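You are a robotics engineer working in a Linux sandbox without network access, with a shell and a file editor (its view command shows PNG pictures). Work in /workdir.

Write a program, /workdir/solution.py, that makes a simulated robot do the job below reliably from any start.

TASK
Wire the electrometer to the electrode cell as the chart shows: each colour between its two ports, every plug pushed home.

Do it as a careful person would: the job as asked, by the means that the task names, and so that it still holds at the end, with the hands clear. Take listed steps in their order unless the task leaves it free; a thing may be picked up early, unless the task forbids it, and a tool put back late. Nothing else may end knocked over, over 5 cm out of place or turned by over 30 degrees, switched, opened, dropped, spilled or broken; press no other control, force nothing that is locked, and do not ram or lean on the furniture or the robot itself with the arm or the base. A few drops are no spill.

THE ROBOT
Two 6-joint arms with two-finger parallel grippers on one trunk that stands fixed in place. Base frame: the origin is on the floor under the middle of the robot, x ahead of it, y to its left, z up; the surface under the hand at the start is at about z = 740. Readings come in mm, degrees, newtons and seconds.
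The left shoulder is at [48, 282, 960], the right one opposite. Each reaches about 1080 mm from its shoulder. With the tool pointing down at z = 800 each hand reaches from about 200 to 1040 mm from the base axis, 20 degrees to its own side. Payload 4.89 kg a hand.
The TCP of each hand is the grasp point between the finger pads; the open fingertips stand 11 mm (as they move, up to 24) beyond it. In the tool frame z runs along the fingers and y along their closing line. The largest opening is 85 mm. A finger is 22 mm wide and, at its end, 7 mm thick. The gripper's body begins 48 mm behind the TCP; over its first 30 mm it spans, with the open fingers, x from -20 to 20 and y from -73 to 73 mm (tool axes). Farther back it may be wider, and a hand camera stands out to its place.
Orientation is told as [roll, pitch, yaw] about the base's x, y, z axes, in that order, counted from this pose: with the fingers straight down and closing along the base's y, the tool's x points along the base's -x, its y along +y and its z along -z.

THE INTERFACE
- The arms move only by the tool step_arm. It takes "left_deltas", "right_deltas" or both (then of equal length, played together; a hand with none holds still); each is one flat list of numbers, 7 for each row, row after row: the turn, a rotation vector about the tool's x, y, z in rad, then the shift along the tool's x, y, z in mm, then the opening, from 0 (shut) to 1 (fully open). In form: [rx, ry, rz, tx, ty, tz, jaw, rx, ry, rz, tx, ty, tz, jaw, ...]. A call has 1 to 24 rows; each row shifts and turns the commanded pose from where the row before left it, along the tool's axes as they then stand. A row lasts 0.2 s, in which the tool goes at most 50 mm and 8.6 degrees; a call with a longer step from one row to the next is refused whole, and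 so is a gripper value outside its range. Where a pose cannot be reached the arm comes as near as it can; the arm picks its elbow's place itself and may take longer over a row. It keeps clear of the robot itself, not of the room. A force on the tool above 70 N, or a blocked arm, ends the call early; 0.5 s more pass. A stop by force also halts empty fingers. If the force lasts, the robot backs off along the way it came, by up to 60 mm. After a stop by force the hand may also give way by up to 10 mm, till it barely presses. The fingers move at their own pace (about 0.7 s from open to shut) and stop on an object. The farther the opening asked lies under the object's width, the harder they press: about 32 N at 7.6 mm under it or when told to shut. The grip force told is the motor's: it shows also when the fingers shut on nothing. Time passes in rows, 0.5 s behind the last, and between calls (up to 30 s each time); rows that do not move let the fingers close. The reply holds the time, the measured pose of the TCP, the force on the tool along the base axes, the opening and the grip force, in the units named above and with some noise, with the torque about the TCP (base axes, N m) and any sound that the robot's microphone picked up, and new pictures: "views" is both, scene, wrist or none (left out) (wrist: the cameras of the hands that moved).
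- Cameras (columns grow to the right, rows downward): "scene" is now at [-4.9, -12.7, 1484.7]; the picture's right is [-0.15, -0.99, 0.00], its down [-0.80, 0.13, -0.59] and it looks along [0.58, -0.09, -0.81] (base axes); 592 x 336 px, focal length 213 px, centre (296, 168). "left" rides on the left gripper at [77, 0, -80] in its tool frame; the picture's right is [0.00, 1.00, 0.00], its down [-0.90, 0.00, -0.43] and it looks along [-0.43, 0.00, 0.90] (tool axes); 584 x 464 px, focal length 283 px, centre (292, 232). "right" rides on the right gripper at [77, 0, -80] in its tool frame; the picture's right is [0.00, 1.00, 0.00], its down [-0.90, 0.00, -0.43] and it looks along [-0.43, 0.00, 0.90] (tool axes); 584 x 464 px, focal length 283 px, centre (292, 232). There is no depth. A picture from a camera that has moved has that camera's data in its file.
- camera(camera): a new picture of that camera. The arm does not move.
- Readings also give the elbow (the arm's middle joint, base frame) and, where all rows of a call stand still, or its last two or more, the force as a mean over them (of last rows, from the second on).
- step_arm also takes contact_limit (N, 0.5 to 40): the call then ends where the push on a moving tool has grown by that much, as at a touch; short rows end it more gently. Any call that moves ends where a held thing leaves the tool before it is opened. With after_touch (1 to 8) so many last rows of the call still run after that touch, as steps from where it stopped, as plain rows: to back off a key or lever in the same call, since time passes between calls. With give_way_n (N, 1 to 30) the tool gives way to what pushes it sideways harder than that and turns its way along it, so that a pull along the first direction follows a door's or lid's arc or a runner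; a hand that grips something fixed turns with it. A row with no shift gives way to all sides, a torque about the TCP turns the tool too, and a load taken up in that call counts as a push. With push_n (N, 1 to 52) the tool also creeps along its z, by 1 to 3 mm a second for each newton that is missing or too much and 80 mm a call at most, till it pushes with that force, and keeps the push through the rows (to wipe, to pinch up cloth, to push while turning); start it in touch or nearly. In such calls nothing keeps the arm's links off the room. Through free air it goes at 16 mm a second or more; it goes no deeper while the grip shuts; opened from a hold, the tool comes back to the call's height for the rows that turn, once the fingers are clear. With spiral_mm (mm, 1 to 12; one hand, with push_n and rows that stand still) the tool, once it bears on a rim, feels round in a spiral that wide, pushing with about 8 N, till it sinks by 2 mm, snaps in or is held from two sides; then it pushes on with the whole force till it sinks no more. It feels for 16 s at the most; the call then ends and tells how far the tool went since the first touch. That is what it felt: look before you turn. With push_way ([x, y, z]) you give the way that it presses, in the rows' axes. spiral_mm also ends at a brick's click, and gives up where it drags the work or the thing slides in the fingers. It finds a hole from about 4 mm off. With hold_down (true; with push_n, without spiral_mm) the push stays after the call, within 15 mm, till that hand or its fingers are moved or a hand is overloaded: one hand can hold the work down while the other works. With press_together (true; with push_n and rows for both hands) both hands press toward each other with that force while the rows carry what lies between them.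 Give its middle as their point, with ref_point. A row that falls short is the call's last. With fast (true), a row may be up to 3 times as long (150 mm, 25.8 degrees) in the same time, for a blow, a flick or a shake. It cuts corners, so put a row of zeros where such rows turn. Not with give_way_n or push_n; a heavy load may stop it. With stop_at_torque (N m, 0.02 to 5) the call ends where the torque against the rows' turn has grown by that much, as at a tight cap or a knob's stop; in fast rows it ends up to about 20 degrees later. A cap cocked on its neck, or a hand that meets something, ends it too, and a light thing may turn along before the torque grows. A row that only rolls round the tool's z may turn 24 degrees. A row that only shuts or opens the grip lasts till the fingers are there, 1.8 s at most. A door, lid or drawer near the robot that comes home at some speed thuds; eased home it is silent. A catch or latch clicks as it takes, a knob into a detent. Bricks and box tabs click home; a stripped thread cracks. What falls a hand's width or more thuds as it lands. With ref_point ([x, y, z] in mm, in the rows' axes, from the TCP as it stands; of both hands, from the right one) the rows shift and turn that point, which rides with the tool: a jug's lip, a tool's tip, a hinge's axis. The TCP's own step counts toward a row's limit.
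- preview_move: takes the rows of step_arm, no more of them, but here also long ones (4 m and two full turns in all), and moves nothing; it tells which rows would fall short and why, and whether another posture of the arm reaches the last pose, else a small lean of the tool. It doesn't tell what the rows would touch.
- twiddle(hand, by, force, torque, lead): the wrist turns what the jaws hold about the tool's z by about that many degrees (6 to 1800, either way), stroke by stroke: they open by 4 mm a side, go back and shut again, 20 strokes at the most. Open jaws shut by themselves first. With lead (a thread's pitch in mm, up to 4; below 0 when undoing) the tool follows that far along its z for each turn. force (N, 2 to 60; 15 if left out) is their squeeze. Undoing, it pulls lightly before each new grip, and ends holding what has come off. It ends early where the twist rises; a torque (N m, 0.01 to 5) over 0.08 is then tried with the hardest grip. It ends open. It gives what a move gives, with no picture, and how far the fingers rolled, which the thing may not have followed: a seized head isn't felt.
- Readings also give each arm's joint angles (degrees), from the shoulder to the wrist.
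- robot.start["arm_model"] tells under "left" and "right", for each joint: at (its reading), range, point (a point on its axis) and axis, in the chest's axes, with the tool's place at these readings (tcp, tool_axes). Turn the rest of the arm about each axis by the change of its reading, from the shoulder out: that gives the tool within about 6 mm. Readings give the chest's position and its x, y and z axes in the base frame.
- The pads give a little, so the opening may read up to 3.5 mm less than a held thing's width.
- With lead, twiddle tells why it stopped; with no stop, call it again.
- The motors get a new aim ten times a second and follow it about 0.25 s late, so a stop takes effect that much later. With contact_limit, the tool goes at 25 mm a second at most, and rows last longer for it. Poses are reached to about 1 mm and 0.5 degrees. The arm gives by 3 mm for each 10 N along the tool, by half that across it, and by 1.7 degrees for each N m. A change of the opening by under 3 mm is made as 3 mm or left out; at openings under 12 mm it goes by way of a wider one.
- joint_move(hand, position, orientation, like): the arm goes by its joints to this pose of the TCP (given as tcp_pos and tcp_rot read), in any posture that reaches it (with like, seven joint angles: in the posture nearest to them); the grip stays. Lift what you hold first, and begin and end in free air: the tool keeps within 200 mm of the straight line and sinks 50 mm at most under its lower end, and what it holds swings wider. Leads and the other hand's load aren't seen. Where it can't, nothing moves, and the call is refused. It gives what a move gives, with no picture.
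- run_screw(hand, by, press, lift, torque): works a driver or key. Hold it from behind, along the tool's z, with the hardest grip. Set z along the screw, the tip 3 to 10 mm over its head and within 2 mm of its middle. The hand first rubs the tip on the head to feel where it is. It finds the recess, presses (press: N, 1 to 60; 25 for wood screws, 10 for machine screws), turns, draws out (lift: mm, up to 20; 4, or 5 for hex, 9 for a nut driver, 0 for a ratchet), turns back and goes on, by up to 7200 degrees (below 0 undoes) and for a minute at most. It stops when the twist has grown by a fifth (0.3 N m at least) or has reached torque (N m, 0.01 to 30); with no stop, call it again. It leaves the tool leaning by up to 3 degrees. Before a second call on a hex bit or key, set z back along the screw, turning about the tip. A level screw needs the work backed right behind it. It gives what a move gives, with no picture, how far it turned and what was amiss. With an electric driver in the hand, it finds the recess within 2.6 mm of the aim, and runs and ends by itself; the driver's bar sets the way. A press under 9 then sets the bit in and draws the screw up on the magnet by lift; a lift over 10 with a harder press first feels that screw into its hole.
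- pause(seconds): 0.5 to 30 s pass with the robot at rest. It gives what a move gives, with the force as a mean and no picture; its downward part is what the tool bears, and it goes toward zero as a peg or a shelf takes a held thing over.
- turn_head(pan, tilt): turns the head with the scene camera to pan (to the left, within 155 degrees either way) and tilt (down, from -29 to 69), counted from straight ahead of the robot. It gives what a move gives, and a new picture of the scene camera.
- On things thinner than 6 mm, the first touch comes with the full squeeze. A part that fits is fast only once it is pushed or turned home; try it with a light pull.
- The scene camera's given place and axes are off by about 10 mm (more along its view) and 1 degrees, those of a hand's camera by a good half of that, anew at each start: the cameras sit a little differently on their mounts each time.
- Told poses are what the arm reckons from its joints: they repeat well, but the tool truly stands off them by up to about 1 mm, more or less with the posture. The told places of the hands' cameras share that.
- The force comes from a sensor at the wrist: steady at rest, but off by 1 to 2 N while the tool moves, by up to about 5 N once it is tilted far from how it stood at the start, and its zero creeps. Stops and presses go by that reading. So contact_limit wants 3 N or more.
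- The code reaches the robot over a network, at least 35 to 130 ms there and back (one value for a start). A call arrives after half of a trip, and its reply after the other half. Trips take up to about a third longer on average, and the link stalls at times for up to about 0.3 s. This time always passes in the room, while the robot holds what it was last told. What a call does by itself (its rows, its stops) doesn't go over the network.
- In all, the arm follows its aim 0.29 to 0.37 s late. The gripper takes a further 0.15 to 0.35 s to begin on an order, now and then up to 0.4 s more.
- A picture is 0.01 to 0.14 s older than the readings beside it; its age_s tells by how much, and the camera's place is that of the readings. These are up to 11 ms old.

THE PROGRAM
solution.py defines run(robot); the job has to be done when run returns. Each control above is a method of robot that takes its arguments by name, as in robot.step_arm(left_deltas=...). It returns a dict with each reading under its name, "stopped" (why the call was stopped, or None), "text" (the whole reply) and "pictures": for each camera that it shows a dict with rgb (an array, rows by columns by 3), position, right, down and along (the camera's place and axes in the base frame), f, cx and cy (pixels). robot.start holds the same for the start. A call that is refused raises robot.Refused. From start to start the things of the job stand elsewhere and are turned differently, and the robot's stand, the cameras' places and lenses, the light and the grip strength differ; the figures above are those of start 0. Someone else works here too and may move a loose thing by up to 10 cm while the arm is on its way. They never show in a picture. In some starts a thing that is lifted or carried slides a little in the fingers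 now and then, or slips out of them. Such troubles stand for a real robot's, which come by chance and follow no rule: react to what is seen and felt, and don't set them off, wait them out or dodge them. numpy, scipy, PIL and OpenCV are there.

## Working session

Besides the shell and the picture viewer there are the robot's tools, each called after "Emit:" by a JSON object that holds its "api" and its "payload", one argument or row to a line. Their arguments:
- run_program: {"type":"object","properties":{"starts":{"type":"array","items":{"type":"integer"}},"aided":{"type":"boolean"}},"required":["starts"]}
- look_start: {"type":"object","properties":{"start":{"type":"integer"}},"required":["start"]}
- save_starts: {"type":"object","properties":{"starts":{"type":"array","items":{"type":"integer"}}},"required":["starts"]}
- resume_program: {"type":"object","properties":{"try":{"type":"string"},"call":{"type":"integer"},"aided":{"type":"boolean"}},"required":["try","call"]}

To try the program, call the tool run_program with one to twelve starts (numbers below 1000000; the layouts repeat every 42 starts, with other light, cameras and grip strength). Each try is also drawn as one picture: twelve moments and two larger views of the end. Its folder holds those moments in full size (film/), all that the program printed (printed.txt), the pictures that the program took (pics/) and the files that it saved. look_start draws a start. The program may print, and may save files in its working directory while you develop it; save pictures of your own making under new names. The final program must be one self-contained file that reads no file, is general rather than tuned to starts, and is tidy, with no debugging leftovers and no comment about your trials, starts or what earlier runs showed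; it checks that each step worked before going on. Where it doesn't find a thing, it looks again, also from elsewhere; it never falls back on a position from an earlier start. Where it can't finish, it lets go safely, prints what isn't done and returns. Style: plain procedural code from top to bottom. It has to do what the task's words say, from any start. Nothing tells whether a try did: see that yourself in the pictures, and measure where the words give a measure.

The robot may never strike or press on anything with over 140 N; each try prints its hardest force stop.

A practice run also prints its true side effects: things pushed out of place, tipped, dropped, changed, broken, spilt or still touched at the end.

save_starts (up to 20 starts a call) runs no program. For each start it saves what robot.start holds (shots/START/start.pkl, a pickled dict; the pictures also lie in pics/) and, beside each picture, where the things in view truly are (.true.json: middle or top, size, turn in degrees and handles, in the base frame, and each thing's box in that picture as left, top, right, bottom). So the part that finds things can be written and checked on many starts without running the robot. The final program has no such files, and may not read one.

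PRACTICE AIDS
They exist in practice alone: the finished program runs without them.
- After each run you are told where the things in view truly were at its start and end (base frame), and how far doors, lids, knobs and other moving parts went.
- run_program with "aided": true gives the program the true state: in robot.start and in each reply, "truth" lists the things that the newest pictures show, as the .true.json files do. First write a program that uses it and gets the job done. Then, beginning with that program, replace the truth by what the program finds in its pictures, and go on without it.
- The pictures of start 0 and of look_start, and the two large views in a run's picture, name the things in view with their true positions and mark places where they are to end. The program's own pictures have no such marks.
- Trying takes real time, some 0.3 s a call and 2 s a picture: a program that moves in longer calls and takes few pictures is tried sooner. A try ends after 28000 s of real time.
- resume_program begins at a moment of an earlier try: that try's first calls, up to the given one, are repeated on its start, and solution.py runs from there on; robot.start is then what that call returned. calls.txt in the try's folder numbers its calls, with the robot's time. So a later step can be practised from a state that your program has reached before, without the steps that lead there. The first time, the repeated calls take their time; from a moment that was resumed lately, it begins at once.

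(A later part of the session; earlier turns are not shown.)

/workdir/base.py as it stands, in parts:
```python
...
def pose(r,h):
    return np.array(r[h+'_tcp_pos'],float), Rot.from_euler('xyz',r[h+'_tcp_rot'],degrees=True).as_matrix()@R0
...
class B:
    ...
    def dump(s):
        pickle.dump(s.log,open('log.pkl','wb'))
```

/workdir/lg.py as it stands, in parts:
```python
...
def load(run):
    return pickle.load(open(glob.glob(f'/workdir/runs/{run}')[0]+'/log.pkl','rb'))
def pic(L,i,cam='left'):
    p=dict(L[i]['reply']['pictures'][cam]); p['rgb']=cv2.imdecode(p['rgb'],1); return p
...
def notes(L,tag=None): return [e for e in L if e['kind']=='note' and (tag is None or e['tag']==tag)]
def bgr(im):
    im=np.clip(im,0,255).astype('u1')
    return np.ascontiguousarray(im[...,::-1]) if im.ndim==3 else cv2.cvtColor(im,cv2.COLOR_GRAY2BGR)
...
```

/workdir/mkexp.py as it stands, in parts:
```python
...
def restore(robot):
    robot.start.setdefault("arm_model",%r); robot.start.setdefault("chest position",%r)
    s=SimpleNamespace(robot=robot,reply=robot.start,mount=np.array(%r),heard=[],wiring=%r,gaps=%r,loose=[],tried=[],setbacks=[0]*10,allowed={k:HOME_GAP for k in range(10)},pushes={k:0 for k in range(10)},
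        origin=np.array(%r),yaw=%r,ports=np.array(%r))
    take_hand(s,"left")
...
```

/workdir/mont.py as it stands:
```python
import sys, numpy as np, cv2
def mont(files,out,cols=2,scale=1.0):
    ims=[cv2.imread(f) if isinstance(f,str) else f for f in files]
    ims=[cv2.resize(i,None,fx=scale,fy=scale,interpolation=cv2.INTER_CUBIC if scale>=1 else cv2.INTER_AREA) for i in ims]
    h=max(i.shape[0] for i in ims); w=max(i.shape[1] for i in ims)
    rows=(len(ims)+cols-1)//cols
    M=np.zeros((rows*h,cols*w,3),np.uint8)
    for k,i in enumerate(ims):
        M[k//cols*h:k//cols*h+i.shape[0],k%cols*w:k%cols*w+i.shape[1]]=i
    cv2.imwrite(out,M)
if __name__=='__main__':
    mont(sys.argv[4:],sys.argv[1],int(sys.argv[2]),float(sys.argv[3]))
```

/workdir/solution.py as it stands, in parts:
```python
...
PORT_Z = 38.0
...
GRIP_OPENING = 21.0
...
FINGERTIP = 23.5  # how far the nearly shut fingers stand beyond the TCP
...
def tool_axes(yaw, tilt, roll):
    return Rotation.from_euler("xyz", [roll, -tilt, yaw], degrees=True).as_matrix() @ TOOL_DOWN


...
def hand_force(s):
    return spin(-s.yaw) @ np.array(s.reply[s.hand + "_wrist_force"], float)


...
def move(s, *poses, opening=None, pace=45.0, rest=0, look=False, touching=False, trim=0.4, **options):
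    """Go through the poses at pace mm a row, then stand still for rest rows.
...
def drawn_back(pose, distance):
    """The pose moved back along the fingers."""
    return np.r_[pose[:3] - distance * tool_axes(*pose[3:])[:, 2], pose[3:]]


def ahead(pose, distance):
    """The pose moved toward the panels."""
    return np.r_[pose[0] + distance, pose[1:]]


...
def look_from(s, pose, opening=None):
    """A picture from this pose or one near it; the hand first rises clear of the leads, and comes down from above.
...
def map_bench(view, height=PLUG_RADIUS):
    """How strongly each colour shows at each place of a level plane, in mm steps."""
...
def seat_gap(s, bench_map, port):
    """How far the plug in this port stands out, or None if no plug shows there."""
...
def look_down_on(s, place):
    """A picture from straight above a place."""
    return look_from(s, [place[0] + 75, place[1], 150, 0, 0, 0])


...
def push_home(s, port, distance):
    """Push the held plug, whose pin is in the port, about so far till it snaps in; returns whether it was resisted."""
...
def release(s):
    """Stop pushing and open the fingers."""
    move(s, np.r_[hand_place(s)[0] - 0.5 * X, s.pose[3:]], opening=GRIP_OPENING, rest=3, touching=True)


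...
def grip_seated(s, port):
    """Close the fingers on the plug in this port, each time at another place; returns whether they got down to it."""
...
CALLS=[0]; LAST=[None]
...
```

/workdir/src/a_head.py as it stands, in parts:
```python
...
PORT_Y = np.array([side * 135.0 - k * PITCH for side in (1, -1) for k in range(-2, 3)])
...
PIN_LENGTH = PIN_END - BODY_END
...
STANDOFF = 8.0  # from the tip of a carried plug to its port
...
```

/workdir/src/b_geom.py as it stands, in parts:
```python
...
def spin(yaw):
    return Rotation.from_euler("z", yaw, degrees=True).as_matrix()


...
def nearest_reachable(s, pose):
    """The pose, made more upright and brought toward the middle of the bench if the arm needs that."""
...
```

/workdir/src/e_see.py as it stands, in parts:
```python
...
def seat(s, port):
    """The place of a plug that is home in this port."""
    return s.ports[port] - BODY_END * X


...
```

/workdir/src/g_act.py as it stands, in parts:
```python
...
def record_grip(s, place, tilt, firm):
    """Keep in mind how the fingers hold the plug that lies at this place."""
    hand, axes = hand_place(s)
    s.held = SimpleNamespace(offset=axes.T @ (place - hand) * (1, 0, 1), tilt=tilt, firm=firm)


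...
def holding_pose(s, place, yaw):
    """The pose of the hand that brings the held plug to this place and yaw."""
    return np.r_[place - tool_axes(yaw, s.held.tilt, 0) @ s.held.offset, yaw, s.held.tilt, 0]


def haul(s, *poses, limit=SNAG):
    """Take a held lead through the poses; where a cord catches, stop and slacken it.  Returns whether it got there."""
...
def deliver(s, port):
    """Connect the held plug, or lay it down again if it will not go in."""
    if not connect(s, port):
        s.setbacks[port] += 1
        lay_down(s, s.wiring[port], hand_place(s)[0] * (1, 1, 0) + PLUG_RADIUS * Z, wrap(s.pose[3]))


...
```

View /workdir/v/a.png

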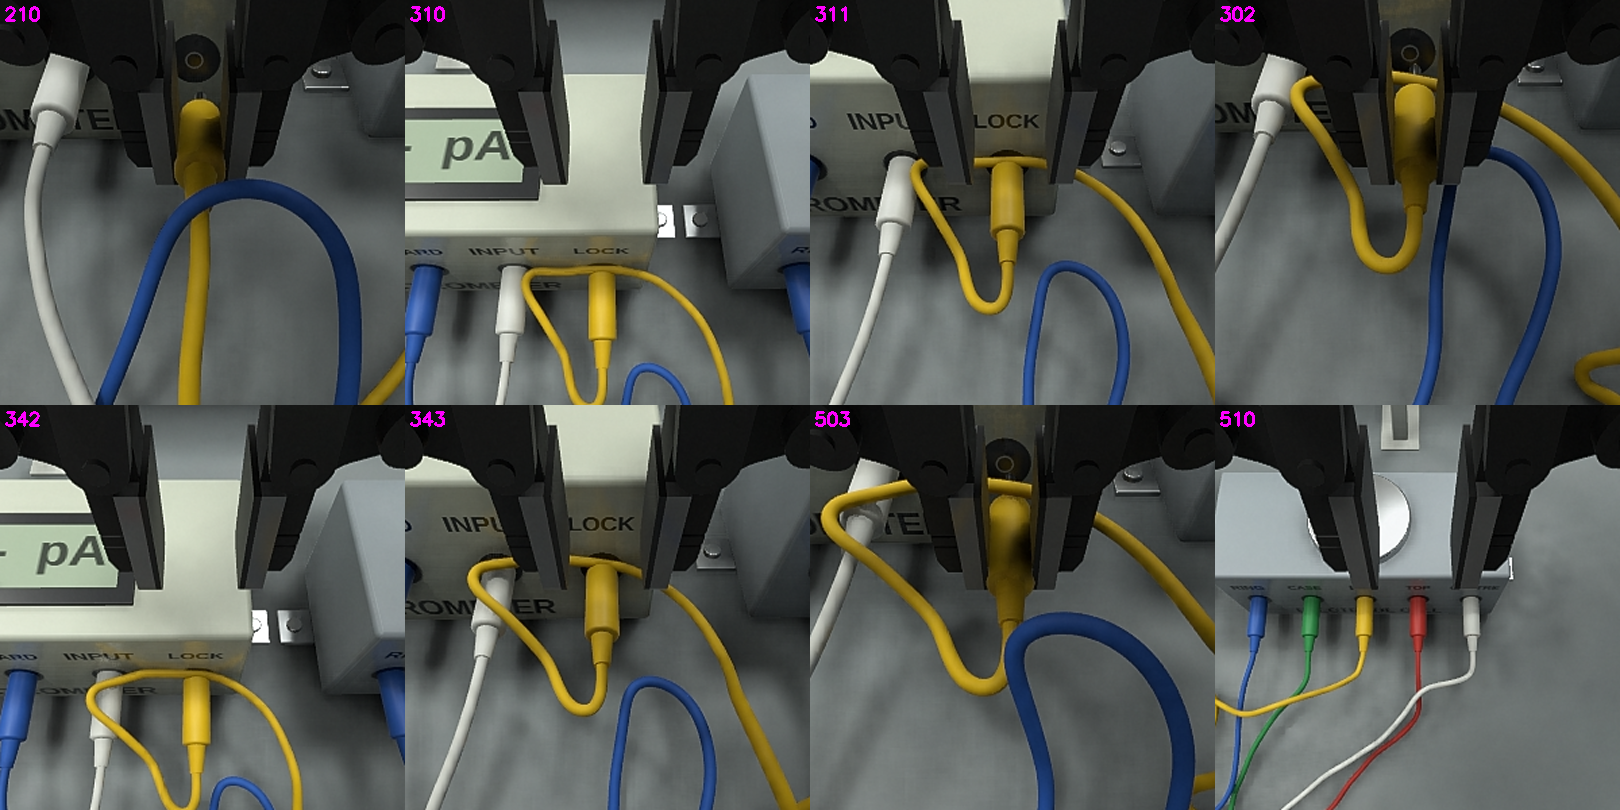

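```bash
cd /workdir && cat > t37.py <<'EOF'
from lg import *
import os
rows=[]
for d in sorted(glob.glob('runs/02[0-7]_start*')):
    if not os.path.exists(d+'/log.pkl'): continue
    L=load(d[5:]); c=notes(L,'cal')
    if not c: continue
    n=c[0]; cur={}; rec=[]; eye=None
    for e in L:
        r=e.get('reply') or {}
        for t in r.get('truth') or []:
            if 'plug' in t['name']:
                p=S.spin(-n['yaw'])@(np.array(t['centre'])-n['origin'])
                k=int(np.argmin(abs(S.PORT_Y-p[1])))
                if abs(S.PORT_Y[k]-p[1])<4 and abs(p[2]-38.5)<4 and p[0]>-35: cur[k]=p[0]
        if 'left_tcp_pos' in r: eye=r['left_tcp_pos'][2]-740
        if e['kind']=='note' and e['tag']=='gap' and e['score']>0.5 and abs(e['aside'])<4 and e['port'] in cur:
            rec.append((d[5:],e['call'],e['port'],eye<200,e['gap'],cur[e['port']],e['score']))
    if len(cur)<8: continue
    ks=sorted(cur); fit=np.polyfit(ks,[cur[k] for k in ks],1)
    home=np.median(list(cur.values()))
    rows+=[r[:5]+(home-r[5],r[6]) for r in rec]
pickle.dump(rows,open('v/gaps.pkl','wb'))
for close in (False,True):
    for lo,hi in ((-9,1.2),(1.2,2.2),(2.2,20)):
        g=np.array([r[4] for r in rows if r[3]==close and lo<=r[5]<hi])
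        if len(g): print('close' if close else 'far',lo,hi,len(g),np.percentile(g,[0,1,10,50,90,99,100]).round(1))
print([ (r[0],r[1],r[2],round(r[4],1),round(r[5],1),round(r[6],2)) for r in rows if r[3] and r[5]<1.2 and r[4]>1.8])
EOF
python3 t37.py
```

```text
far -9 1.2 4897 [-7.6 -1.5 -0.8  0.1  0.7  1.7  7.5]
far 1.2 2.2 4 [1.1 1.1 1.2 1.2 1.4 1.4 1.4]
far 2.2 20 42 [ 1.9  2.   2.1  2.7  4.4 13.1 16.3]
close -9 1.2 624 [-8.1 -1.4 -0.8  0.2  1.   3.9  7.1]
close 1.2 2.2 1 [1.6 1.6 1.6 1.6 1.6 1.6 1.6]
close 2.2 20 58 [ 1.9  2.2  2.8  3.7  4.6 11.9 15.8]
[('022_start22', 250, 5, np.float64(5.1), np.float64(-0.0), np.float64(0.8)), ('022_start22', 250, 4, np.float64(2.3), np.float64(0.0), np.float64(0.83)), ('022_start22', 251, 4, np.float64(7.1), np.float64(0.0), np.float64(0.79)), ('022_start53', 213, 4, np.float64(3.7), np.float64(0.0), np.float64(0.9)), ('022_start53', 221, 4, np.float64(4.0), np.float64(0.0), np.float64(0.9)), ('022_start53', 230, 4, np.float64(3.7), np.float64(0.0), np.float64(0.9)), ('022_start55', 298, 4, np.float64(3.5), np.float64(0.0), np.float64(0.91)), ('024_start44', 124, 8, np.float64(3.0), np.float64(-0.2), np.float64(0.85)), ('024_start44', 172, 4, np.float64(3.7), np.float64(0.1), np.float64(0.72)), ('024_start44', 186, 4, np.float64(5.1), np.float64(0.1), np.float64(0.72)), ('024_start44', 187, 4, np.float64(1.8), np.float64(0.1), np.float64(0.85)), ('024_start44', 197, 4, np.float64(5.9), np.float64(0.1), np.float64(0.73)), ('024_start44', 207, 4, np.float64(4.2), np.float64(0.1), np.float64(0.74)), ('024_start44', 223, 4, np.float64(4.6), np.float64(0.1), np.float64(0.74)), ('024_start44', 239, 4, np.float64(1.9), np.float64(0.1), np.float64(0.81)), ('024_start70', 131, 6, np.float64(2.6), np.float64(-0.2), np.float64(0.89)), ('027_start32',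 209, 2, np.float64(2.2), np.float64(-0.0), np.float64(0.95)), ('027_start34', 262, 6, np.float64(3.4), np.float64(0.4), np.float64(0.71)), ('027_start39', 194, 7, np.float64(2.0), np.float64(0.1), np.float64(0.92)), ('027_start78', 362, 2, np.float64(2.2), np.float64(0.1), np.float64(0.82)), ('027_start78', 372, 2, np.float64(2.1), np.float64(0.1), np.float64(0.84))]
```

```bash
cd /workdir && python3 - <<'EOF'
import pickle,numpy as np,glob,os,collections
rows=pickle.load(open('v/gaps.pkl','rb'))
print('true out, close:',sorted((round(float(r[6]),2),round(float(r[4]),1)) for r in rows if r[3] and r[5]>=2.2)[:30])
seqs=[]
for d in sorted(glob.glob('runs/02[0-7]_start*')):
    if not os.path.exists(d+'/notes.txt'): continue
    cur=None; port=None; act=None
    for l in open(d+'/notes.txt'):
        w=l.split()
        if len(w)<3: continue
        if w[2]=='step':
            act=w[3][7:]
            if act=='push_again': port=int(w[5][6:-1])
            cur=None
        if w[2]=='inhand': port=int(w[3][5:]); act='connect'; cur=None
        if w[2]=='push':
            if cur is None:
                cur=dict(run=d[5:],port=port,act=act,p=[],call=int(w[0])); seqs.append(cur)
            cur['p'].append((float(w[3][4:]),-float(w[4][7:-1]),'snap' in l))
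C=collections.Counter()
for q in seqs:
    after=[r for r in rows if r[0]==q['run'] and r[2]==q['port'] and r[1]>q['call']]
    if not after: continue
    out=after[0][5]>1.5
    k=next((i for i,p in enumerate(q['p']) if p[2]),None)
    C[(q['act'],k,out)]+=1
    if k not in (None,0) or (k==0 and (out or q['p'][0][1]>19)): print(q['run'],q['call'],q['act'],q['p'],'OUT' if out else '')
for k in sorted(C,key=str): print(k,C[k])
EOF
```

```text
true out, close: [(0.95, 3.6), (0.96, 3.4), (0.96, 3.5), (0.96, 3.6), (0.96, 3.6), (0.97, 4.3), (0.98, 4.7), (0.98, 9.1), (0.99, 3.6), (0.99, 3.6), (0.99, 3.7), (0.99, 3.7), (0.99, 3.8), (0.99, 3.8), (0.99, 3.8), (0.99, 3.8), (0.99, 3.9), (0.99, 3.9), (0.99, 3.9), (0.99, 3.9), (0.99, 4.1), (0.99, 4.5), (0.99, 4.6), (0.99, 4.6), (0.99, 5.0), (0.99, 5.6), (1.0, 1.9), (1.0, 2.4), (1.0, 2.4), (1.0, 2.6)]
022_start22 62 connect [(1.02, 15.9, False), (-3.68, 12.2, True), (-4.08, 17.6, True)] 
022_start22 182 connect [(1.44, 15.7, False), (-2.46, 15.3, True), (-3.76, 20.2, True)] 
022_start24 36 connect [(0.81, 12.9, False), (-1.79, 14.4, True), (-3.49, 18.2, True)] 
022_start24 65 connect [(1.81, 14.8, False), (0.31, 20.1, False), (-4.59, 14.9, True)] 
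022_start24 160 connect [(1.66, 17.8, False), (-1.75, 18.2, False), (-5.95, 12.4, True)] 
022_start24 182 connect [(0.31, 8.7, False), (-1.99, 14.6, True), (-3.69, 18.1, True)] 
022_start25 239 connect [(0.78, 16.7, False), (-1.48, 18.7, True)] 
022_start26 79 connect [(-0.23, 14.4, False), (-2.21, 15.4, True), (-4.4, 18.6, True)] 
022_start26 131 connect [(1.12, 18.1, False), (-3.19, 12.2, True), (-4.89, 18.2, True)] 
022_start26 148 connect [(0.72, 15.2, False), (-1.33, 16.8, False), (-6.35, 9.4, True)] 
022_start26 162 connect [(1.85, 18.4, False), (-2.89, 11.5, True), (-4.16, 18.0, True)] 
022_start26 208 connect [(0.68, 16.8, False), (-3.57, 11.3, True), (-4.63, 18.2, True)] 
022_start28 187 connect [(2.32, 17.4, False), (-1.88, 15.7, True), (-1.98, 22.4, True)] 
022_start29 58 connect [(0.86, 16.6, False), (-3.74, 14.8, True), (-4.02, 22.8, True)] 
022_start29 72 connect [(-0.79, 12.2, False), (-2.7, 15.5, True), (-4.75, 17.6, True)] 
022_start29 86 connect [(1.57, 17.2, False), (-1.33, 19.9, False), (-6.21, 12.4, True)] 
022_start29 122 connect [(-0.84, 9.7, False), (-2.75, 14.3, True), (-4.23, 18.2, True)] 
022_start29 168 connect [(-0.99, 9.7, False), (-3.18, 14.5, True), (-4.67, 17.3, True)] 
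022_start48 131 connect [(1.35, 17.3, False), (-3.67, 11.0, True), (-4.59, 18.0, True)] 
022_start48 175 connect [(0.1, 9.7, False), (-1.45, 15.7, True), (-3.72, 20.2, True)] 
022_start53 36 connect [(1.9, 21.9, True)] 
022_start53 241 connect [(2.68, 24.3, True)] 
022_start61 27 connect [(2.02, 20.0, True)] 
022_start61 121 connect [(0.85, 16.5, False), (-1.2, 20.1, True)] 
022_start61 203 connect [(-1.33, 9.1, False), (-3.17, 14.1, True), (-3.45, 23.5, True)] 
022_start65 50 connect [(-1.08, 8.7, False), (-2.84, 14.4, True), (-4.54, 17.7, True)] 
022_start65 113 connect [(1.08, 17.5, False), (-2.88, 14.0, True), (-3.44, 22.2, True)] 
024_start103 61 connect [(2.08, 20.6, True)] 
024_start103 93 connect [(2.07, 19.2, True)] 
024_start103 114 connect [(1.92, 21.5, True)] 
024_start44 48 connect [(1.89, 20.1, True)] 
024_start47 62 connect [(1.1, 15.8, False), (-2.01, 13.3, False), (-3.99, 17.5, True)] 
024_start47 94 connect [(2.26, 18.9, False), (-2.19, 16.2, True)] 
024_start47 107 connect [(1.15, 15.8, False), (-3.03, 12.5, True), (-4.09, 19.2, True)] 
024_start47 206 connect [(1.35, 18.9, False), (-2.89, 13.0, False), (-4.8, 17.0, True)] 
024_start57 36 connect [(0.65, 15.4, False), (-3.35, 10.2, True), (-3.75, 20.4, True)] 
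024_start57 50 connect [(1.84, 18.2, False), (-3.36, 9.5, True), (-4.66, 16.8, True)] 
024_start57 86 connect [(2.85, 18.5, False), (-2.15, 13.4, True), (-3.45, 19.4, True)] 
024_start57 197 connect [(1.7, 17.2, False), (-0.9, 17.2, False), (-7.1, 9.0, True)] 
024_start58 147 connect [(1.08, 18.7, False), (-1.25, 19.0, True)] 
024_start64 135 connect [(1.0, 15.8, False), (-0.7, 22.1, True)] 
024_start64 186 connect [(2.48, 20.7, False), (-1.72, 17.2, True)] 
024_start66 36 connect [(2.18, 17.5, False), (-3.42, 10.2, True), (-4.42, 17.5, True)] 
024_start66 63 connect [(1.5, 17.3, False), (-2.6, 13.9, True), (-4.4, 18.9, True)] 
024_start66 180 connect [(1.88, 17.8, False), (-2.42, 11.6, True), (-3.92, 18.1, True)] 
024_start66 194 connect [(2.41, 18.4, False), (-2.29, 13.9, True), (-4.19, 18.6, True)] 
024_start70 44 connect [(1.63, 16.1, False), (-2.27, 13.3, True), (-3.47, 21.0, True)] 
024_start95 284 connect [(1.51, 17.3, False), (-3.86, 10.3, True), (-4.5, 17.5, True)] 
024_start97 23 connect [(1.61, 19.5, True)] 
024_start97 35 connect [(1.11, 18.5, False), (-4.12, 10.2, True), (-4.69, 18.7, True)] 
024_start97 49 connect [(0.4, 13.6, False), (-2.15, 14.1, True), (-4.05, 19.2, True)] 
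024_start97 65 connect [(1.97, 20.7, False), (-2.84, 14.6, True), (-3.69, 22.2, True)] 
024_start97 181 connect [(0.5, 12.2, False), (-1.55, 17.1, True)] 
024_start97 224 connect [(1.77, 19.8, False), (-3.75, 11.8, True), (-4.31, 18.0, True)] 
027_start30 23 connect [(1.72, 19.1, True)] 
027_start30 69 connect [(0.65, 13.9, False), (-1.75, 16.8, True)] 
027_start31 77 connect [(2.13, 18.1, False), (-0.2, 17.5, False), (-5.65, 10.6, True)] 
027_start31 121 connect [(0.51, 15.1, False), (-3.52, 9.0, True), (-4.58, 19.7, True)] 
027_start31 193 connect [(1.49, 17.3, False), (-2.12, 14.4, False), (-4.52, 18.1, True)] 
027_start32 195 connect [(2.22, 20.5, False), (-2.59, 15.4, True), (-2.87, 23.4, True)] 
027_start34 128 connect [(-0.58, 11.5, False), (-2.42, 14.6, True), (-4.47, 19.9, True)] 
027_start34 167 connect [(0.77, 15.4, False), (-3.47, 11.7, True), (-4.11, 19.0, True)] 
027_start34 219 connect [(1.39, 15.6, False), (-2.71, 12.0, True), (-3.35, 20.8, True)] 
027_start34 257 connect [(0.14, 17.0, False), (-2.33, 17.1, True)] 
027_start39 166 connect [(1.72, 18.2, False), (-2.46, 16.8, True)] 
027_start39 214 connect [(2.54, 20.6, False), (-3.04, 15.9, True), (-3.25, 24.0, True)] 
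027_start43 177 connect [(1.63, 20.5, True)] 
027_start43 230 connect [(3.35, 24.0, True)] 
027_start72 36 connect [(-0.41, 10.8, False), (-2.71, 13.2, True), (-2.91, 19.0, True)] 
027_start72 217 connect [(1.28, 20.2, True)] 
027_start78 408 push_again [(2.28, 19.0, False), (0.58, 23.3, True)] OUT
027_start83 40 connect [(-0.72, 10.2, False), (-2.42, 14.1, True), (-2.63, 22.3, True)] 
027_start83 243 connect [(0.02, 12.7, False), (-1.82, 14.9, True), (-3.59, 18.8, True)] 
027_start83 356 push_again [(1.25, 17.7, False), (-0.8, 20.2, False), (-2.71, 23.8, True)] OUT
('connect', 0, np.False_) 294
('connect', 1, np.False_) 51
('connect', 2, np.False_) 9
('connect', None, np.False_) 2
('connect', None, np.True_) 22
('push_again', 0, np.False_) 7
('push_again', 1, np.True_) 1
('push_again', 2, np.True_) 1
('push_again', None, np.False_) 38
('push_again', None, np.True_) 24
```

```bash
cd /workdir && cat > body2.py <<'EOF'

def tips_pose(place, tilt):
    return np.r_[place - FINGERTIP * tool_axes(0, tilt, 0)[:, 2], 0, tilt, 0]

def shot(s, port):
    m = map_bench(look_down_on(s, (-70, PORT_Y[port])), PORT_Z)
    g = seat_gap(s, m, port)
    print('call', CALLS[0], 'gap', g)
    if g is not None: s.gaps[port] = g

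def rake(s, port):
    top = tips_pose(s.ports[port] + (-17, 0, 12), 8)
    look_from(s, drawn_back(top, 30), GRIP_OPENING)
    move(s, top, ahead(top, 9), pace=2, touching=True, contact_limit=3)
    print('touch', s.pose.round(1), top.round(1), hand_force(s))
    front = ahead(s.pose, -1.0)
    low = front - (0, 0, 34, 0, 0, 0)
    ok = move(s, front, low, pace=5, touching=True, contact_limit=10, look=True)
    print('down', ok, s.pose.round(1), hand_force(s))
    ok = move(s, ahead(s.pose, -25), pace=5, touching=True, contact_limit=10, look=True)
    print('back', ok, s.pose.round(1), hand_force(s))

def run(robot):
    s=restore(robot)
    s.tried=[np.zeros(6)]
    port=s.port
    shot(s, port)
    rake(s, port)
    shot(s, port)
    s.pushes[port]=0
    if grip_seated(s, port):
        push_home(s, port, s.gaps[port]); print(s.heard)
        release(s)
    shot(s, port)
EOF
python3 mkexp.py 027_start78 196 body2.py; grep -n "s.port=" solution.py | cut -c1-200
cat > pv2.py <<'EOF'
from lg import *
L=load(sys.argv[1]); lo,hi=(int(sys.argv[2]),int(sys.argv[3])) if len(sys.argv)>3 else (0,9999)
ims=[]
for i,e in enumerate(L):
    if e['kind']=='call' and lo<=e['call']<=hi and (e['reply'].get('pictures') or {}).get('left'):
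        im=cv2.rotate(bgr(pic(L,i)['rgb']),cv2.ROTATE_180)
        im=cv2.resize(im[70:370,142:442],None,fx=1.05,fy=1.05,interpolation=cv2.INTER_CUBIC)
        cv2.putText(im,str(e['call']),(4,20),0,0.6,(255,0,255),2); ims.append(im)
mont(ims,'v/a.png',5,1)
EOF
```

```text
1443:    s.held=SimpleNamespace(offset=np.array([-5.586477626837879, 0.0, 19.956733339462684]),tilt=8.0); s.port=3
```

Emit:
{"api": "resume_program", "payload": {
  "try": "027_start78",
  "call": 196,
  "aided": true
}}

```text
start 78: the program ran to its end; ended at 1190 s after 13 calls; force stops 0; side effects: none; picture: runs/028_start78/film.png
truly, at the start (base frame, mm): red test lead middle [401.0, 798.0, 727.0]; red plug middle [464.0, 654.0, 746.0], turned 22.0 degrees; red plug middle [430.0, 641.0, 746.0], turned 22.0 degrees; white test lead middle [541.0, 248.0, 743.0]; white plug middle [547.0, 409.0, 746.0], turned 165.0 degrees; white plug middle [582.0, 404.0, 746.0], turned 32.0 degrees; blue test lead middle [525.0, 655.0, 743.0]; blue plug middle [504.0, 816.0, 746.0], turned 165.0 degrees; blue plug middle [539.0, 817.0, 746.0], turned 11.0 degrees; green test lead middle [451.0, 217.0, 743.0]; green plug middle [426.0, 376.0, 746.0], turned 176.0 degrees; green plug middle [461.0, 378.0, 746.0], turned 43.0 degrees; yellow test lead middle [586.0, 696.0, 743.0]; yellow plug middle [604.0, 535.0, 746.0], turned -170.0 degrees; yellow plug middle [568.0, 535.0, 746.0], turned -175.0 degrees
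truly, at the end (base frame, mm): red test lead middle [518.0, 472.0, 760.0]; red plug middle [627.0, 650.0, 778.0], turned 90.0 degrees; white test lead middle [492.0, 405.0, 766.0]; white plug middle [627.0, 564.0, 778.0], turned -87.0 degrees; blue test lead middle [545.0, 486.0, 760.0]; blue plug middle [627.0, 607.0, 778.0], turned 88.0 degrees; blue plug middle [627.0, 423.0, 778.0], turned 84.0 degrees; green test lead middle [599.0, 495.0, 781.0]; green plug middle [627.0, 693.0, 778.0], turned 90.0 degrees; green plug middle [627.0, 380.0, 778.0], turned 89.0 degrees; yellow test lead middle [564.0, 619.0, 759.0]; yellow plug middle [627.0, 521.0, 778.0], turned 89.0 degrees
call 1 gap 3.065896969179626
touch [-15.6  91.7  72.7   0.    8.   -0.1] [-20.3  91.8  73.4   0.    8.    0. ] [ 0.89971817  0.40063352 -0.7       ]
down True [-16.6  91.7  38.7   0.    8.   -0.1] [0.29929591 1.00021096 0.9       ]
back True [-41.6  91.7  38.7   0.    8.   -0.1] [ 1.29936606  0.900915   -0.2       ]
call 6 gap 3.1235584212132395
['heard: snap']
call 13 gap 0.32558920134402847
real 52 cpu 5
```

```bash
cd /workdir && python3 pv2.py 028_start78; cat runs/028_start78/notes.txt
```

```text
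1 t1155 gap port=3 gap=3.07 aside=-0.29 score=1.00 turn=-0.48
6 t1174 gap port=3 gap=3.12 aside=-0.55 score=1.00 turn=-0.39
10 t1183 push gap=0.08 force=[-14.2, 2.5, 5.0] heard=(heard: snap)
11 t1184 push gap=-0.32 force=[-22.4, 1.9, 6.1] heard=(heard: snap)
13 t1190 gap port=3 gap=0.33 aside=-0.41 score=1.00 turn=-0.08
```

View /workdir/v/a.png

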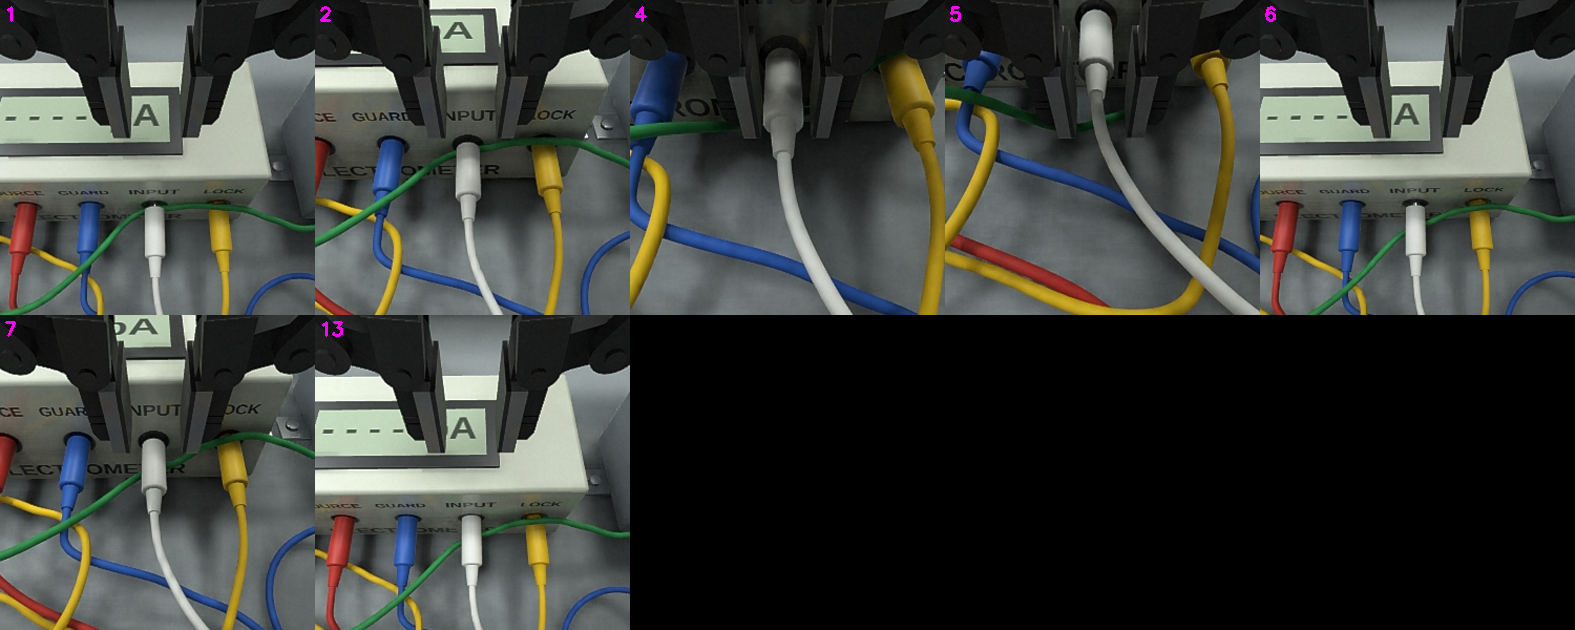

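```bash
cd /workdir && python3 mkexp.py 027_start83 327 body2.py; grep -n "s.port=" solution.py | cut -c1-200
```

```text
1443:    s.held=SimpleNamespace(offset=np.array([-5.933413804404229, -0.0, 20.783552137664127]),tilt=8.0); s.port=4
```

Emit:
{"api": "resume_program", "payload": {
  "try": "027_start83",
  "call": 327,
  "aided": true
}}

```text
start 83: the program ran to its end; ended at 2091 s after 12 calls; force stops 0; side effects: none; picture: runs/029_start83/film.png
truly, at the start (base frame, mm): red test lead middle [788.0, 250.0, 743.0]; red plug middle [669.0, 141.0, 746.0], turned -67.0 degrees; red plug middle [648.0, 170.0, 746.0], turned 143.0 degrees; white test lead middle [480.0, -100.0, 744.0]; white plug middle [619.0, -16.0, 746.0], turned -65.0 degrees; white plug middle [634.0, -54.0, 746.0], turned -63.0 degrees; blue test lead middle [780.0, 169.0, 743.0]; blue plug middle [875.0, 300.0, 747.0], turned -113.0 degrees; blue plug middle [902.0, 275.0, 746.0], turned -26.0 degrees; green test lead middle [459.0, -136.0, 743.0]; green plug middle [519.0, 17.0, 746.0], turned 112.0 degrees; green plug middle [560.0, -11.0, 746.0], turned -12.0 degrees; yellow test lead middle [849.0, 149.0, 743.0]; yellow plug middle [744.0, 23.0, 746.0], turned 132.0 degrees; yellow plug middle [724.0, 53.0, 746.0], turned 128.0 degrees
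truly, at the end (base frame, mm): red test lead middle [648.0, 69.0, 755.0]; red plug middle [868.0, 122.0, 778.0], turned 39.0 degrees; white test lead middle [636.0, 50.0, 763.0]; white plug middle [807.0, 62.0, 778.0], turned 44.0 degrees; white plug middle [585.0, -160.0, 778.0], turned 46.0 degrees; blue test lead middle [704.0, 85.0, 761.0]; blue plug middle [707.0, -38.0, 778.0], turned 42.0 degrees; blue plug middle [837.0, 92.0, 778.0], turned 33.0 degrees; green test lead middle [687.0, 108.0, 760.0]; green plug middle [898.0, 153.0, 778.0], turned -120.0 degrees; green plug middle [677.0, -69.0, 778.0], turned 43.0 degrees; yellow test lead middle [702.0, 25.0, 777.0]; yellow plug middle [774.0, 33.0, 778.0], turned 45.0 degrees; yellow plug middle [646.0, -99.0, 778.0], turned -135.0 degrees; dial thermometer middle [1035.0, 307.0, 791.0], turned -135.0 degrees
call 1 gap 3.8224698575773193
touch [-13.4  49.1  72.6  -0.1   8.2  -0.2] [-20.2  48.9  73.2   0.    8.    0. ] [-0.42437342  0.42415469  0.2       ]
down False [-14.7  49.1  58.6  -0.1   8.7   0. ] [0.56539376 1.13151664 0.1       ]
back True [-39.7  49.1  58.6  -0.1   8.7   0. ] [-0.07080182  0.35353515 -0.4       ]
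call 6 gap 3.9521647797699035
[]
call 12 gap 3.8550453014766273
real 42 cpu 7
```

```bash
cd /workdir && python3 pv2.py 029_start83; cat runs/029_start83/notes.txt
```

```text
1 t2056 gap port=4 gap=3.82 aside=-0.26 score=0.99 turn=0.06
6 t2074 gap port=4 gap=3.95 aside=-0.02 score=1.00 turn=0.13
10 t2084 push gap=3.07 force=[-22.9, 0.4, 4.0] heard=()
12 t2091 gap port=4 gap=3.86 aside=0.01 score=0.99 turn=0.25
```

View /workdir/v/a.png

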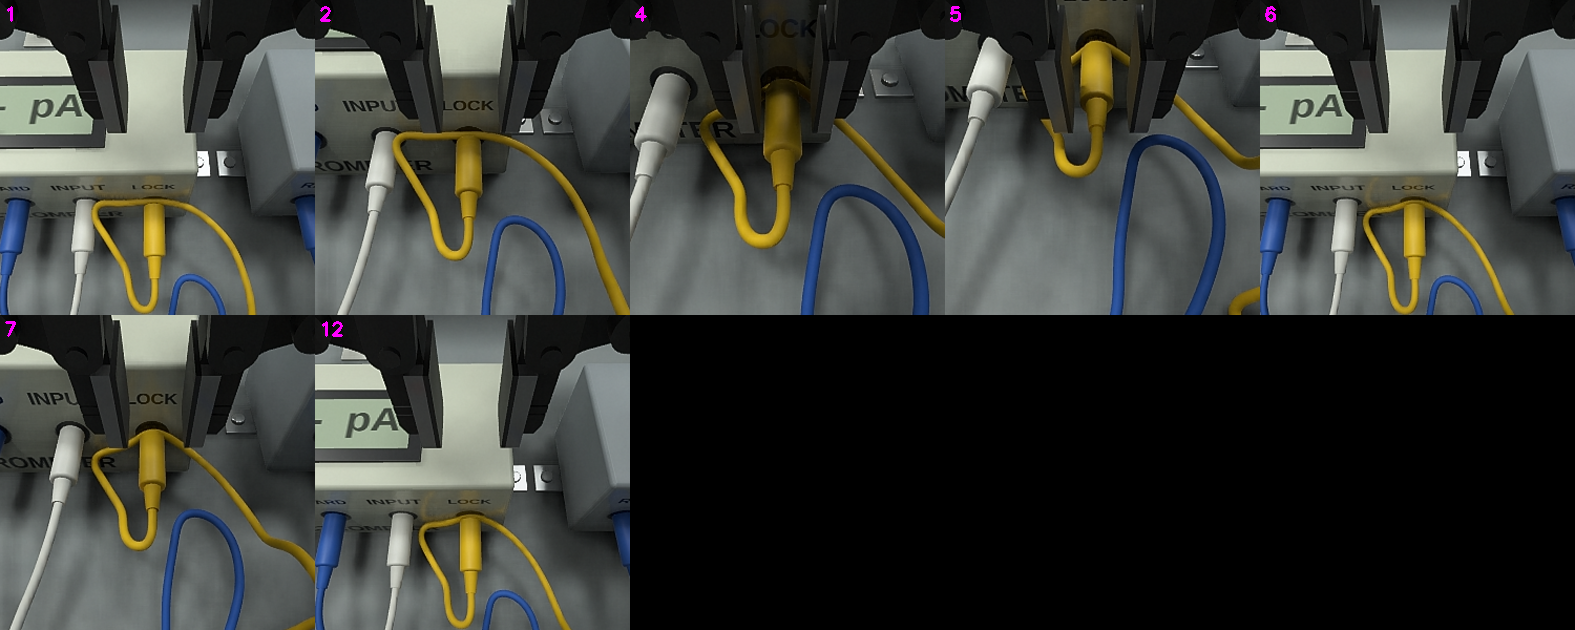

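```bash
cd /workdir && cat > body2.py <<'EOF'

def shot(s, port):
    m = map_bench(look_down_on(s, (-70, PORT_Y[port])), PORT_Z)
    g = seat_gap(s, m, port)
    print('call', CALLS[0], 'gap', g)
    if g is not None: s.gaps[port] = g

def snap(s):
    s.robot.camera(camera=s.hand)

def run(robot):
    s=restore(robot)
    s.tried=[np.zeros(6)]
    port=s.port
    s.pushes[port]=0
    grip_seated(s, port)
    record_grip(s, seat(s, port) - s.gaps.pop(port) * X, s.pose[4], True)
    move(s, ahead(s.pose, -PIN_LENGTH - STANDOFF), pace=6, touching=True, contact_limit=30); snap(s)
    high = holding_pose(s, np.array([-90, PORT_Y[port], 80]), 0)
    dipped = nearest_reachable(s, high - (0, 0, 0, 0, 50, 0))
    print(high, dipped)
    haul(s, high); snap(s)
    haul(s, dipped); snap(s)
    for z in (170, 240, 310):
        top = nearest_reachable(s, np.r_[-110, PORT_Y[port], z, 0, -42, 0])
        print(top, haul(s, top), hand_force(s)); snap(s)
    haul(s, nearest_reachable(s, [-110, PORT_Y[port], 200, 0, 8, 0])); snap(s)
    haul(s, ahead(high, -30)); snap(s)
    deliver(s, port); print(s.heard)
    shot(s, port)
EOF
python3 mkexp.py 027_start83 327 body2.py
```

```text
(no output)
```

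Emit:
{"api": "resume_program", "payload": {
  "try": "027_start83",
  "call": 327,
  "aided": false
}}

```text
start 83: the program ran to its end; ended at 2112 s after 28 calls; force stops 0; side effects: none; picture: runs/030_start83/film.png
truly, at the start (base frame, mm): red test lead middle [788.0, 250.0, 743.0]; red plug middle [669.0, 141.0, 746.0], turned -67.0 degrees; red plug middle [648.0, 170.0, 746.0], turned 143.0 degrees; white test lead middle [480.0, -100.0, 744.0]; white plug middle [619.0, -16.0, 746.0], turned -65.0 degrees; white plug middle [634.0, -54.0, 746.0], turned -63.0 degrees; blue test lead middle [780.0, 169.0, 743.0]; blue plug middle [875.0, 300.0, 747.0], turned -113.0 degrees; blue plug middle [902.0, 275.0, 746.0], turned -26.0 degrees; green test lead middle [459.0, -136.0, 743.0]; green plug middle [519.0, 17.0, 746.0], turned 112.0 degrees; green plug middle [560.0, -11.0, 746.0], turned -12.0 degrees; yellow test lead middle [849.0, 149.0, 743.0]; yellow plug middle [744.0, 23.0, 746.0], turned 132.0 degrees; yellow plug middle [724.0, 53.0, 746.0], turned 128.0 degrees
truly, at the end (base frame, mm): red test lead middle [648.0, 70.0, 755.0]; red plug middle [868.0, 122.0, 778.0], turned 39.0 degrees; white test lead middle [635.0, 51.0, 764.0]; white plug middle [807.0, 62.0, 778.0], turned 44.0 degrees; white plug middle [585.0, -160.0, 778.0], turned 46.0 degrees; blue test lead middle [703.0, 87.0, 761.0]; blue plug middle [707.0, -38.0, 778.0], turned 42.0 degrees; blue plug middle [837.0, 92.0, 778.0], turned 33.0 degrees; green test lead middle [687.0, 109.0, 760.0]; green plug middle [898.0, 153.0, 778.0], turned -120.0 degrees; green plug middle [677.0, -69.0, 778.0], turned 43.0 degrees; yellow test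 lead middle [708.0, 26.0, 782.0]; yellow plug middle [774.0, 33.0, 778.0], turned 44.0 degrees; yellow plug middle [646.0, -99.0, 778.0], turned -135.0 degrees; dial thermometer middle [1035.0, 307.0, 791.0], turned -135.0 degrees
[-98.62995512  49.          98.29444667   0.           8.
   0.        ] [-98.62995512  49.          98.29444667   0.         -42.
   0.        ]
[-1.1000000e+02  4.9000000e+01  1.7000000e+02 -1.0658141e-14
 -4.2000000e+01  0.0000000e+00] True [ 0.07105701 -1.34348461 -0.3       ]
[-1.1000000e+02  4.9000000e+01  2.4000000e+02 -1.0658141e-14
 -2.5200000e+01  0.0000000e+00] True [-0.49477422 -0.77794503 -0.9       ]
[-110.    49.   310.     0.   -25.2    0. ] True [-0.21178569 -1.34355752 -0.7       ]
[]
call 28 gap 3.851277868830584
real 88 cpu 3
```

```bash
cd /workdir && sed -i 's/im\[70:370,142:442\],None,fx=1.05,fy=1.05/im[40:460,82:502],None,fx=0.76,fy=0.76/' pv2.py; python3 pv2.py 030_start83; cat runs/030_start83/notes.txt
```

```text
22 t2100 inhand port=4 colour=yellow
23 t2102 press force=[-3.3, 2.5, 1.3] pose=[-36.6, 48.9, 56.2, 0.0, 8.0, 0.0]
24 t2103 press force=[-2.3, 1.4, 0.8] pose=[-33.1, 48.9, 56.2, 0.0, 8.0, 0.0]
25 t2104 push gap=2.94 force=[-20.4, 0.3, 4.2] heard=()
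26 t2105 push gap=1.81 force=[-27.2, -0.4, 4.2] heard=()
28 t2112 gap port=4 gap=3.85 aside=-0.33 score=0.99 turn=-0.42
```

View /workdir/v/a.png

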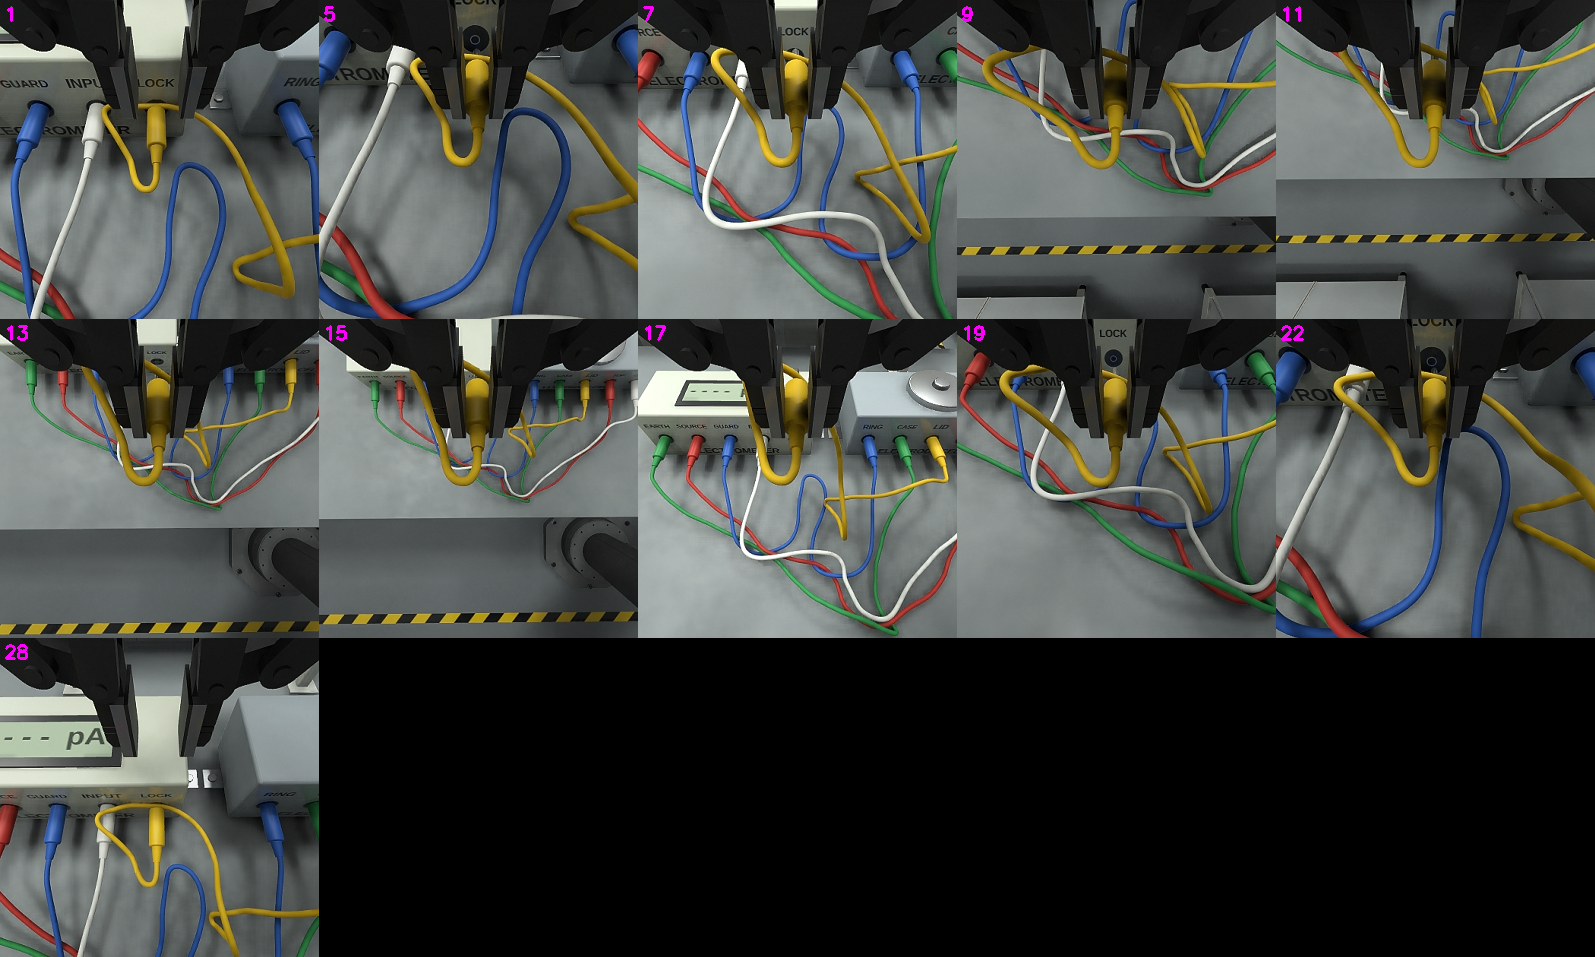

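```bash
cd /workdir && cat > body2.py <<'EOF'

def shot(s, port):
    m = map_bench(look_down_on(s, (-70, PORT_Y[port])), PORT_Z)
    g = seat_gap(s, m, port)
    print('call', CALLS[0], 'gap', g)
    if g is not None: s.gaps[port] = g

def snap(s):
    s.robot.camera(camera=s.hand)

def tips_pose(place, tilt):
    return np.r_[place - FINGERTIP * tool_axes(0, tilt, 0)[:, 2], 0, tilt, 0]

def rake(s, port):
    top = tips_pose(s.ports[port] + (-17, 0, 12), 8)
    look_from(s, drawn_back(top, 30), GRIP_OPENING)
    move(s, top, ahead(top, 9), pace=2, touching=True, contact_limit=3)
    print('touch', s.pose.round(1), top.round(1), hand_force(s))
    front = ahead(s.pose, -1.0)
    low = front - (0, 0, 34, 0, 0, 0)
    ok = move(s, front, low, pace=5, touching=True, contact_limit=10, look=True)
    print('down', ok, s.pose.round(1), hand_force(s))
    ok = move(s, ahead(s.pose, -25), pace=5, touching=True, contact_limit=10, look=True)
    print('back', ok, s.pose.round(1), hand_force(s))

def run(robot):
    s=restore(robot)
    s.tried=[np.zeros(6)]
    port=s.port
    s.pushes[port]=0
    grip_seated(s, port)
    record_grip(s, seat(s, port) - s.gaps.pop(port) * X, s.pose[4], True)
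    move(s, ahead(s.pose, -PIN_LENGTH - STANDOFF), pace=6, touching=True, contact_limit=30)
    high = holding_pose(s, np.array([-110, PORT_Y[port], 80]), 0)
    haul(s, high); snap(s)
    for yaw in (0, -110, 0, 110, 0):
        top = nearest_reachable(s, np.r_[-110, PORT_Y[port], 190, yaw, -35, 0])
        print(top.round(), haul(s, top), hand_force(s)); snap(s)
    haul(s, high); snap(s)
    deliver(s, port); print(s.heard)
    shot(s, port)
    if s.gaps[port] > 2:
        rake(s, port)
        if grip_seated(s, port):
            push_home(s, port, s.gaps[port]); print(s.heard)
            release(s)
        shot(s, port)
EOF
python3 mkexp.py 027_start83 327 body2.py
```

```text
(no output)
```

Emit:
{"api": "resume_program", "payload": {
  "try": "027_start83",
  "call": 327,
  "aided": false
}}

```text
start 83: the program ran to its end; ended at 2112 s after 27 calls; force stops 0; side effects: none; picture: runs/031_start83/film.png
truly, at the start (base frame, mm): red test lead middle [788.0, 250.0, 743.0]; red plug middle [669.0, 141.0, 746.0], turned -67.0 degrees; red plug middle [648.0, 170.0, 746.0], turned 143.0 degrees; white test lead middle [480.0, -100.0, 744.0]; white plug middle [619.0, -16.0, 746.0], turned -65.0 degrees; white plug middle [634.0, -54.0, 746.0], turned -63.0 degrees; blue test lead middle [780.0, 169.0, 743.0]; blue plug middle [875.0, 300.0, 747.0], turned -113.0 degrees; blue plug middle [902.0, 275.0, 746.0], turned -26.0 degrees; green test lead middle [459.0, -136.0, 743.0]; green plug middle [519.0, 17.0, 746.0], turned 112.0 degrees; green plug middle [560.0, -11.0, 746.0], turned -12.0 degrees; yellow test lead middle [849.0, 149.0, 743.0]; yellow plug middle [744.0, 23.0, 746.0], turned 132.0 degrees; yellow plug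 middle [724.0, 53.0, 746.0], turned 128.0 degrees
truly, at the end (base frame, mm): red test lead middle [648.0, 70.0, 755.0]; red plug middle [868.0, 122.0, 778.0], turned 39.0 degrees; white test lead middle [635.0, 51.0, 763.0]; white plug middle [807.0, 62.0, 778.0], turned 44.0 degrees; white plug middle [585.0, -160.0, 778.0], turned 46.0 degrees; blue test lead middle [700.0, 87.0, 760.0]; blue plug middle [707.0, -38.0, 778.0], turned 42.0 degrees; blue plug middle [837.0, 92.0, 778.0], turned 34.0 degrees; green test lead middle [687.0, 109.0, 760.0]; green plug middle [898.0, 153.0, 778.0], turned -120.0 degrees; green plug middle [677.0, -69.0, 778.0], turned 43.0 degrees; yellow test lead middle [698.0, 39.0, 779.0]; yellow plug middle [776.0, 31.0, 778.0], turned 45.0 degrees; yellow plug middle [646.0, -99.0, 778.0], turned -135.0 degrees; dial thermometer middle [1035.0, 307.0, 791.0], turned -135.0 degrees
[-110.   49.  190.    0.  -35.    0.] True [ 0.49532107 -1.34337524 -0.4       ]
[-110.   49.  190. -110.  -35.    0.] True [-0.14164009  0.84849165 -0.2       ]
[-110.   49.  190.    0.  -35.    0.] True [-0.14116616 -0.98998592 -0.5       ]
[-110.   49.  190.  110.  -35.    0.] True [-0.49492005 -0.21225962 -0.9       ]
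[-110.   49.  190.    0.  -35.    0.] True [ 0.21247836 -1.34344816 -0.6       ]
['heard: snap']
call 27 gap 1.4225384988261727
real 96 cpu 3
```

```bash
cd /workdir && python3 pv2.py 031_start83; cat runs/031_start83/notes.txt
```

```text
21 t2100 inhand port=4 colour=yellow
22 t2102 press force=[-4.0, 0.7, 0.6] pose=[-36.4, 48.9, 56.3, -0.0, 8.0, 0.0]
23 t2103 press force=[-3.0, 2.0, 0.7] pose=[-32.9, 48.9, 56.3, -0.0, 8.0, 0.0]
24 t2105 push gap=0.85 force=[-14.5, 0.6, 2.1] heard=(heard: snap)
25 t2106 push gap=0.57 force=[-23.4, -0.6, 3.8] heard=(heard: snap)
27 t2112 gap port=4 gap=1.42 aside=-0.54 score=0.91 turn=1.49
```

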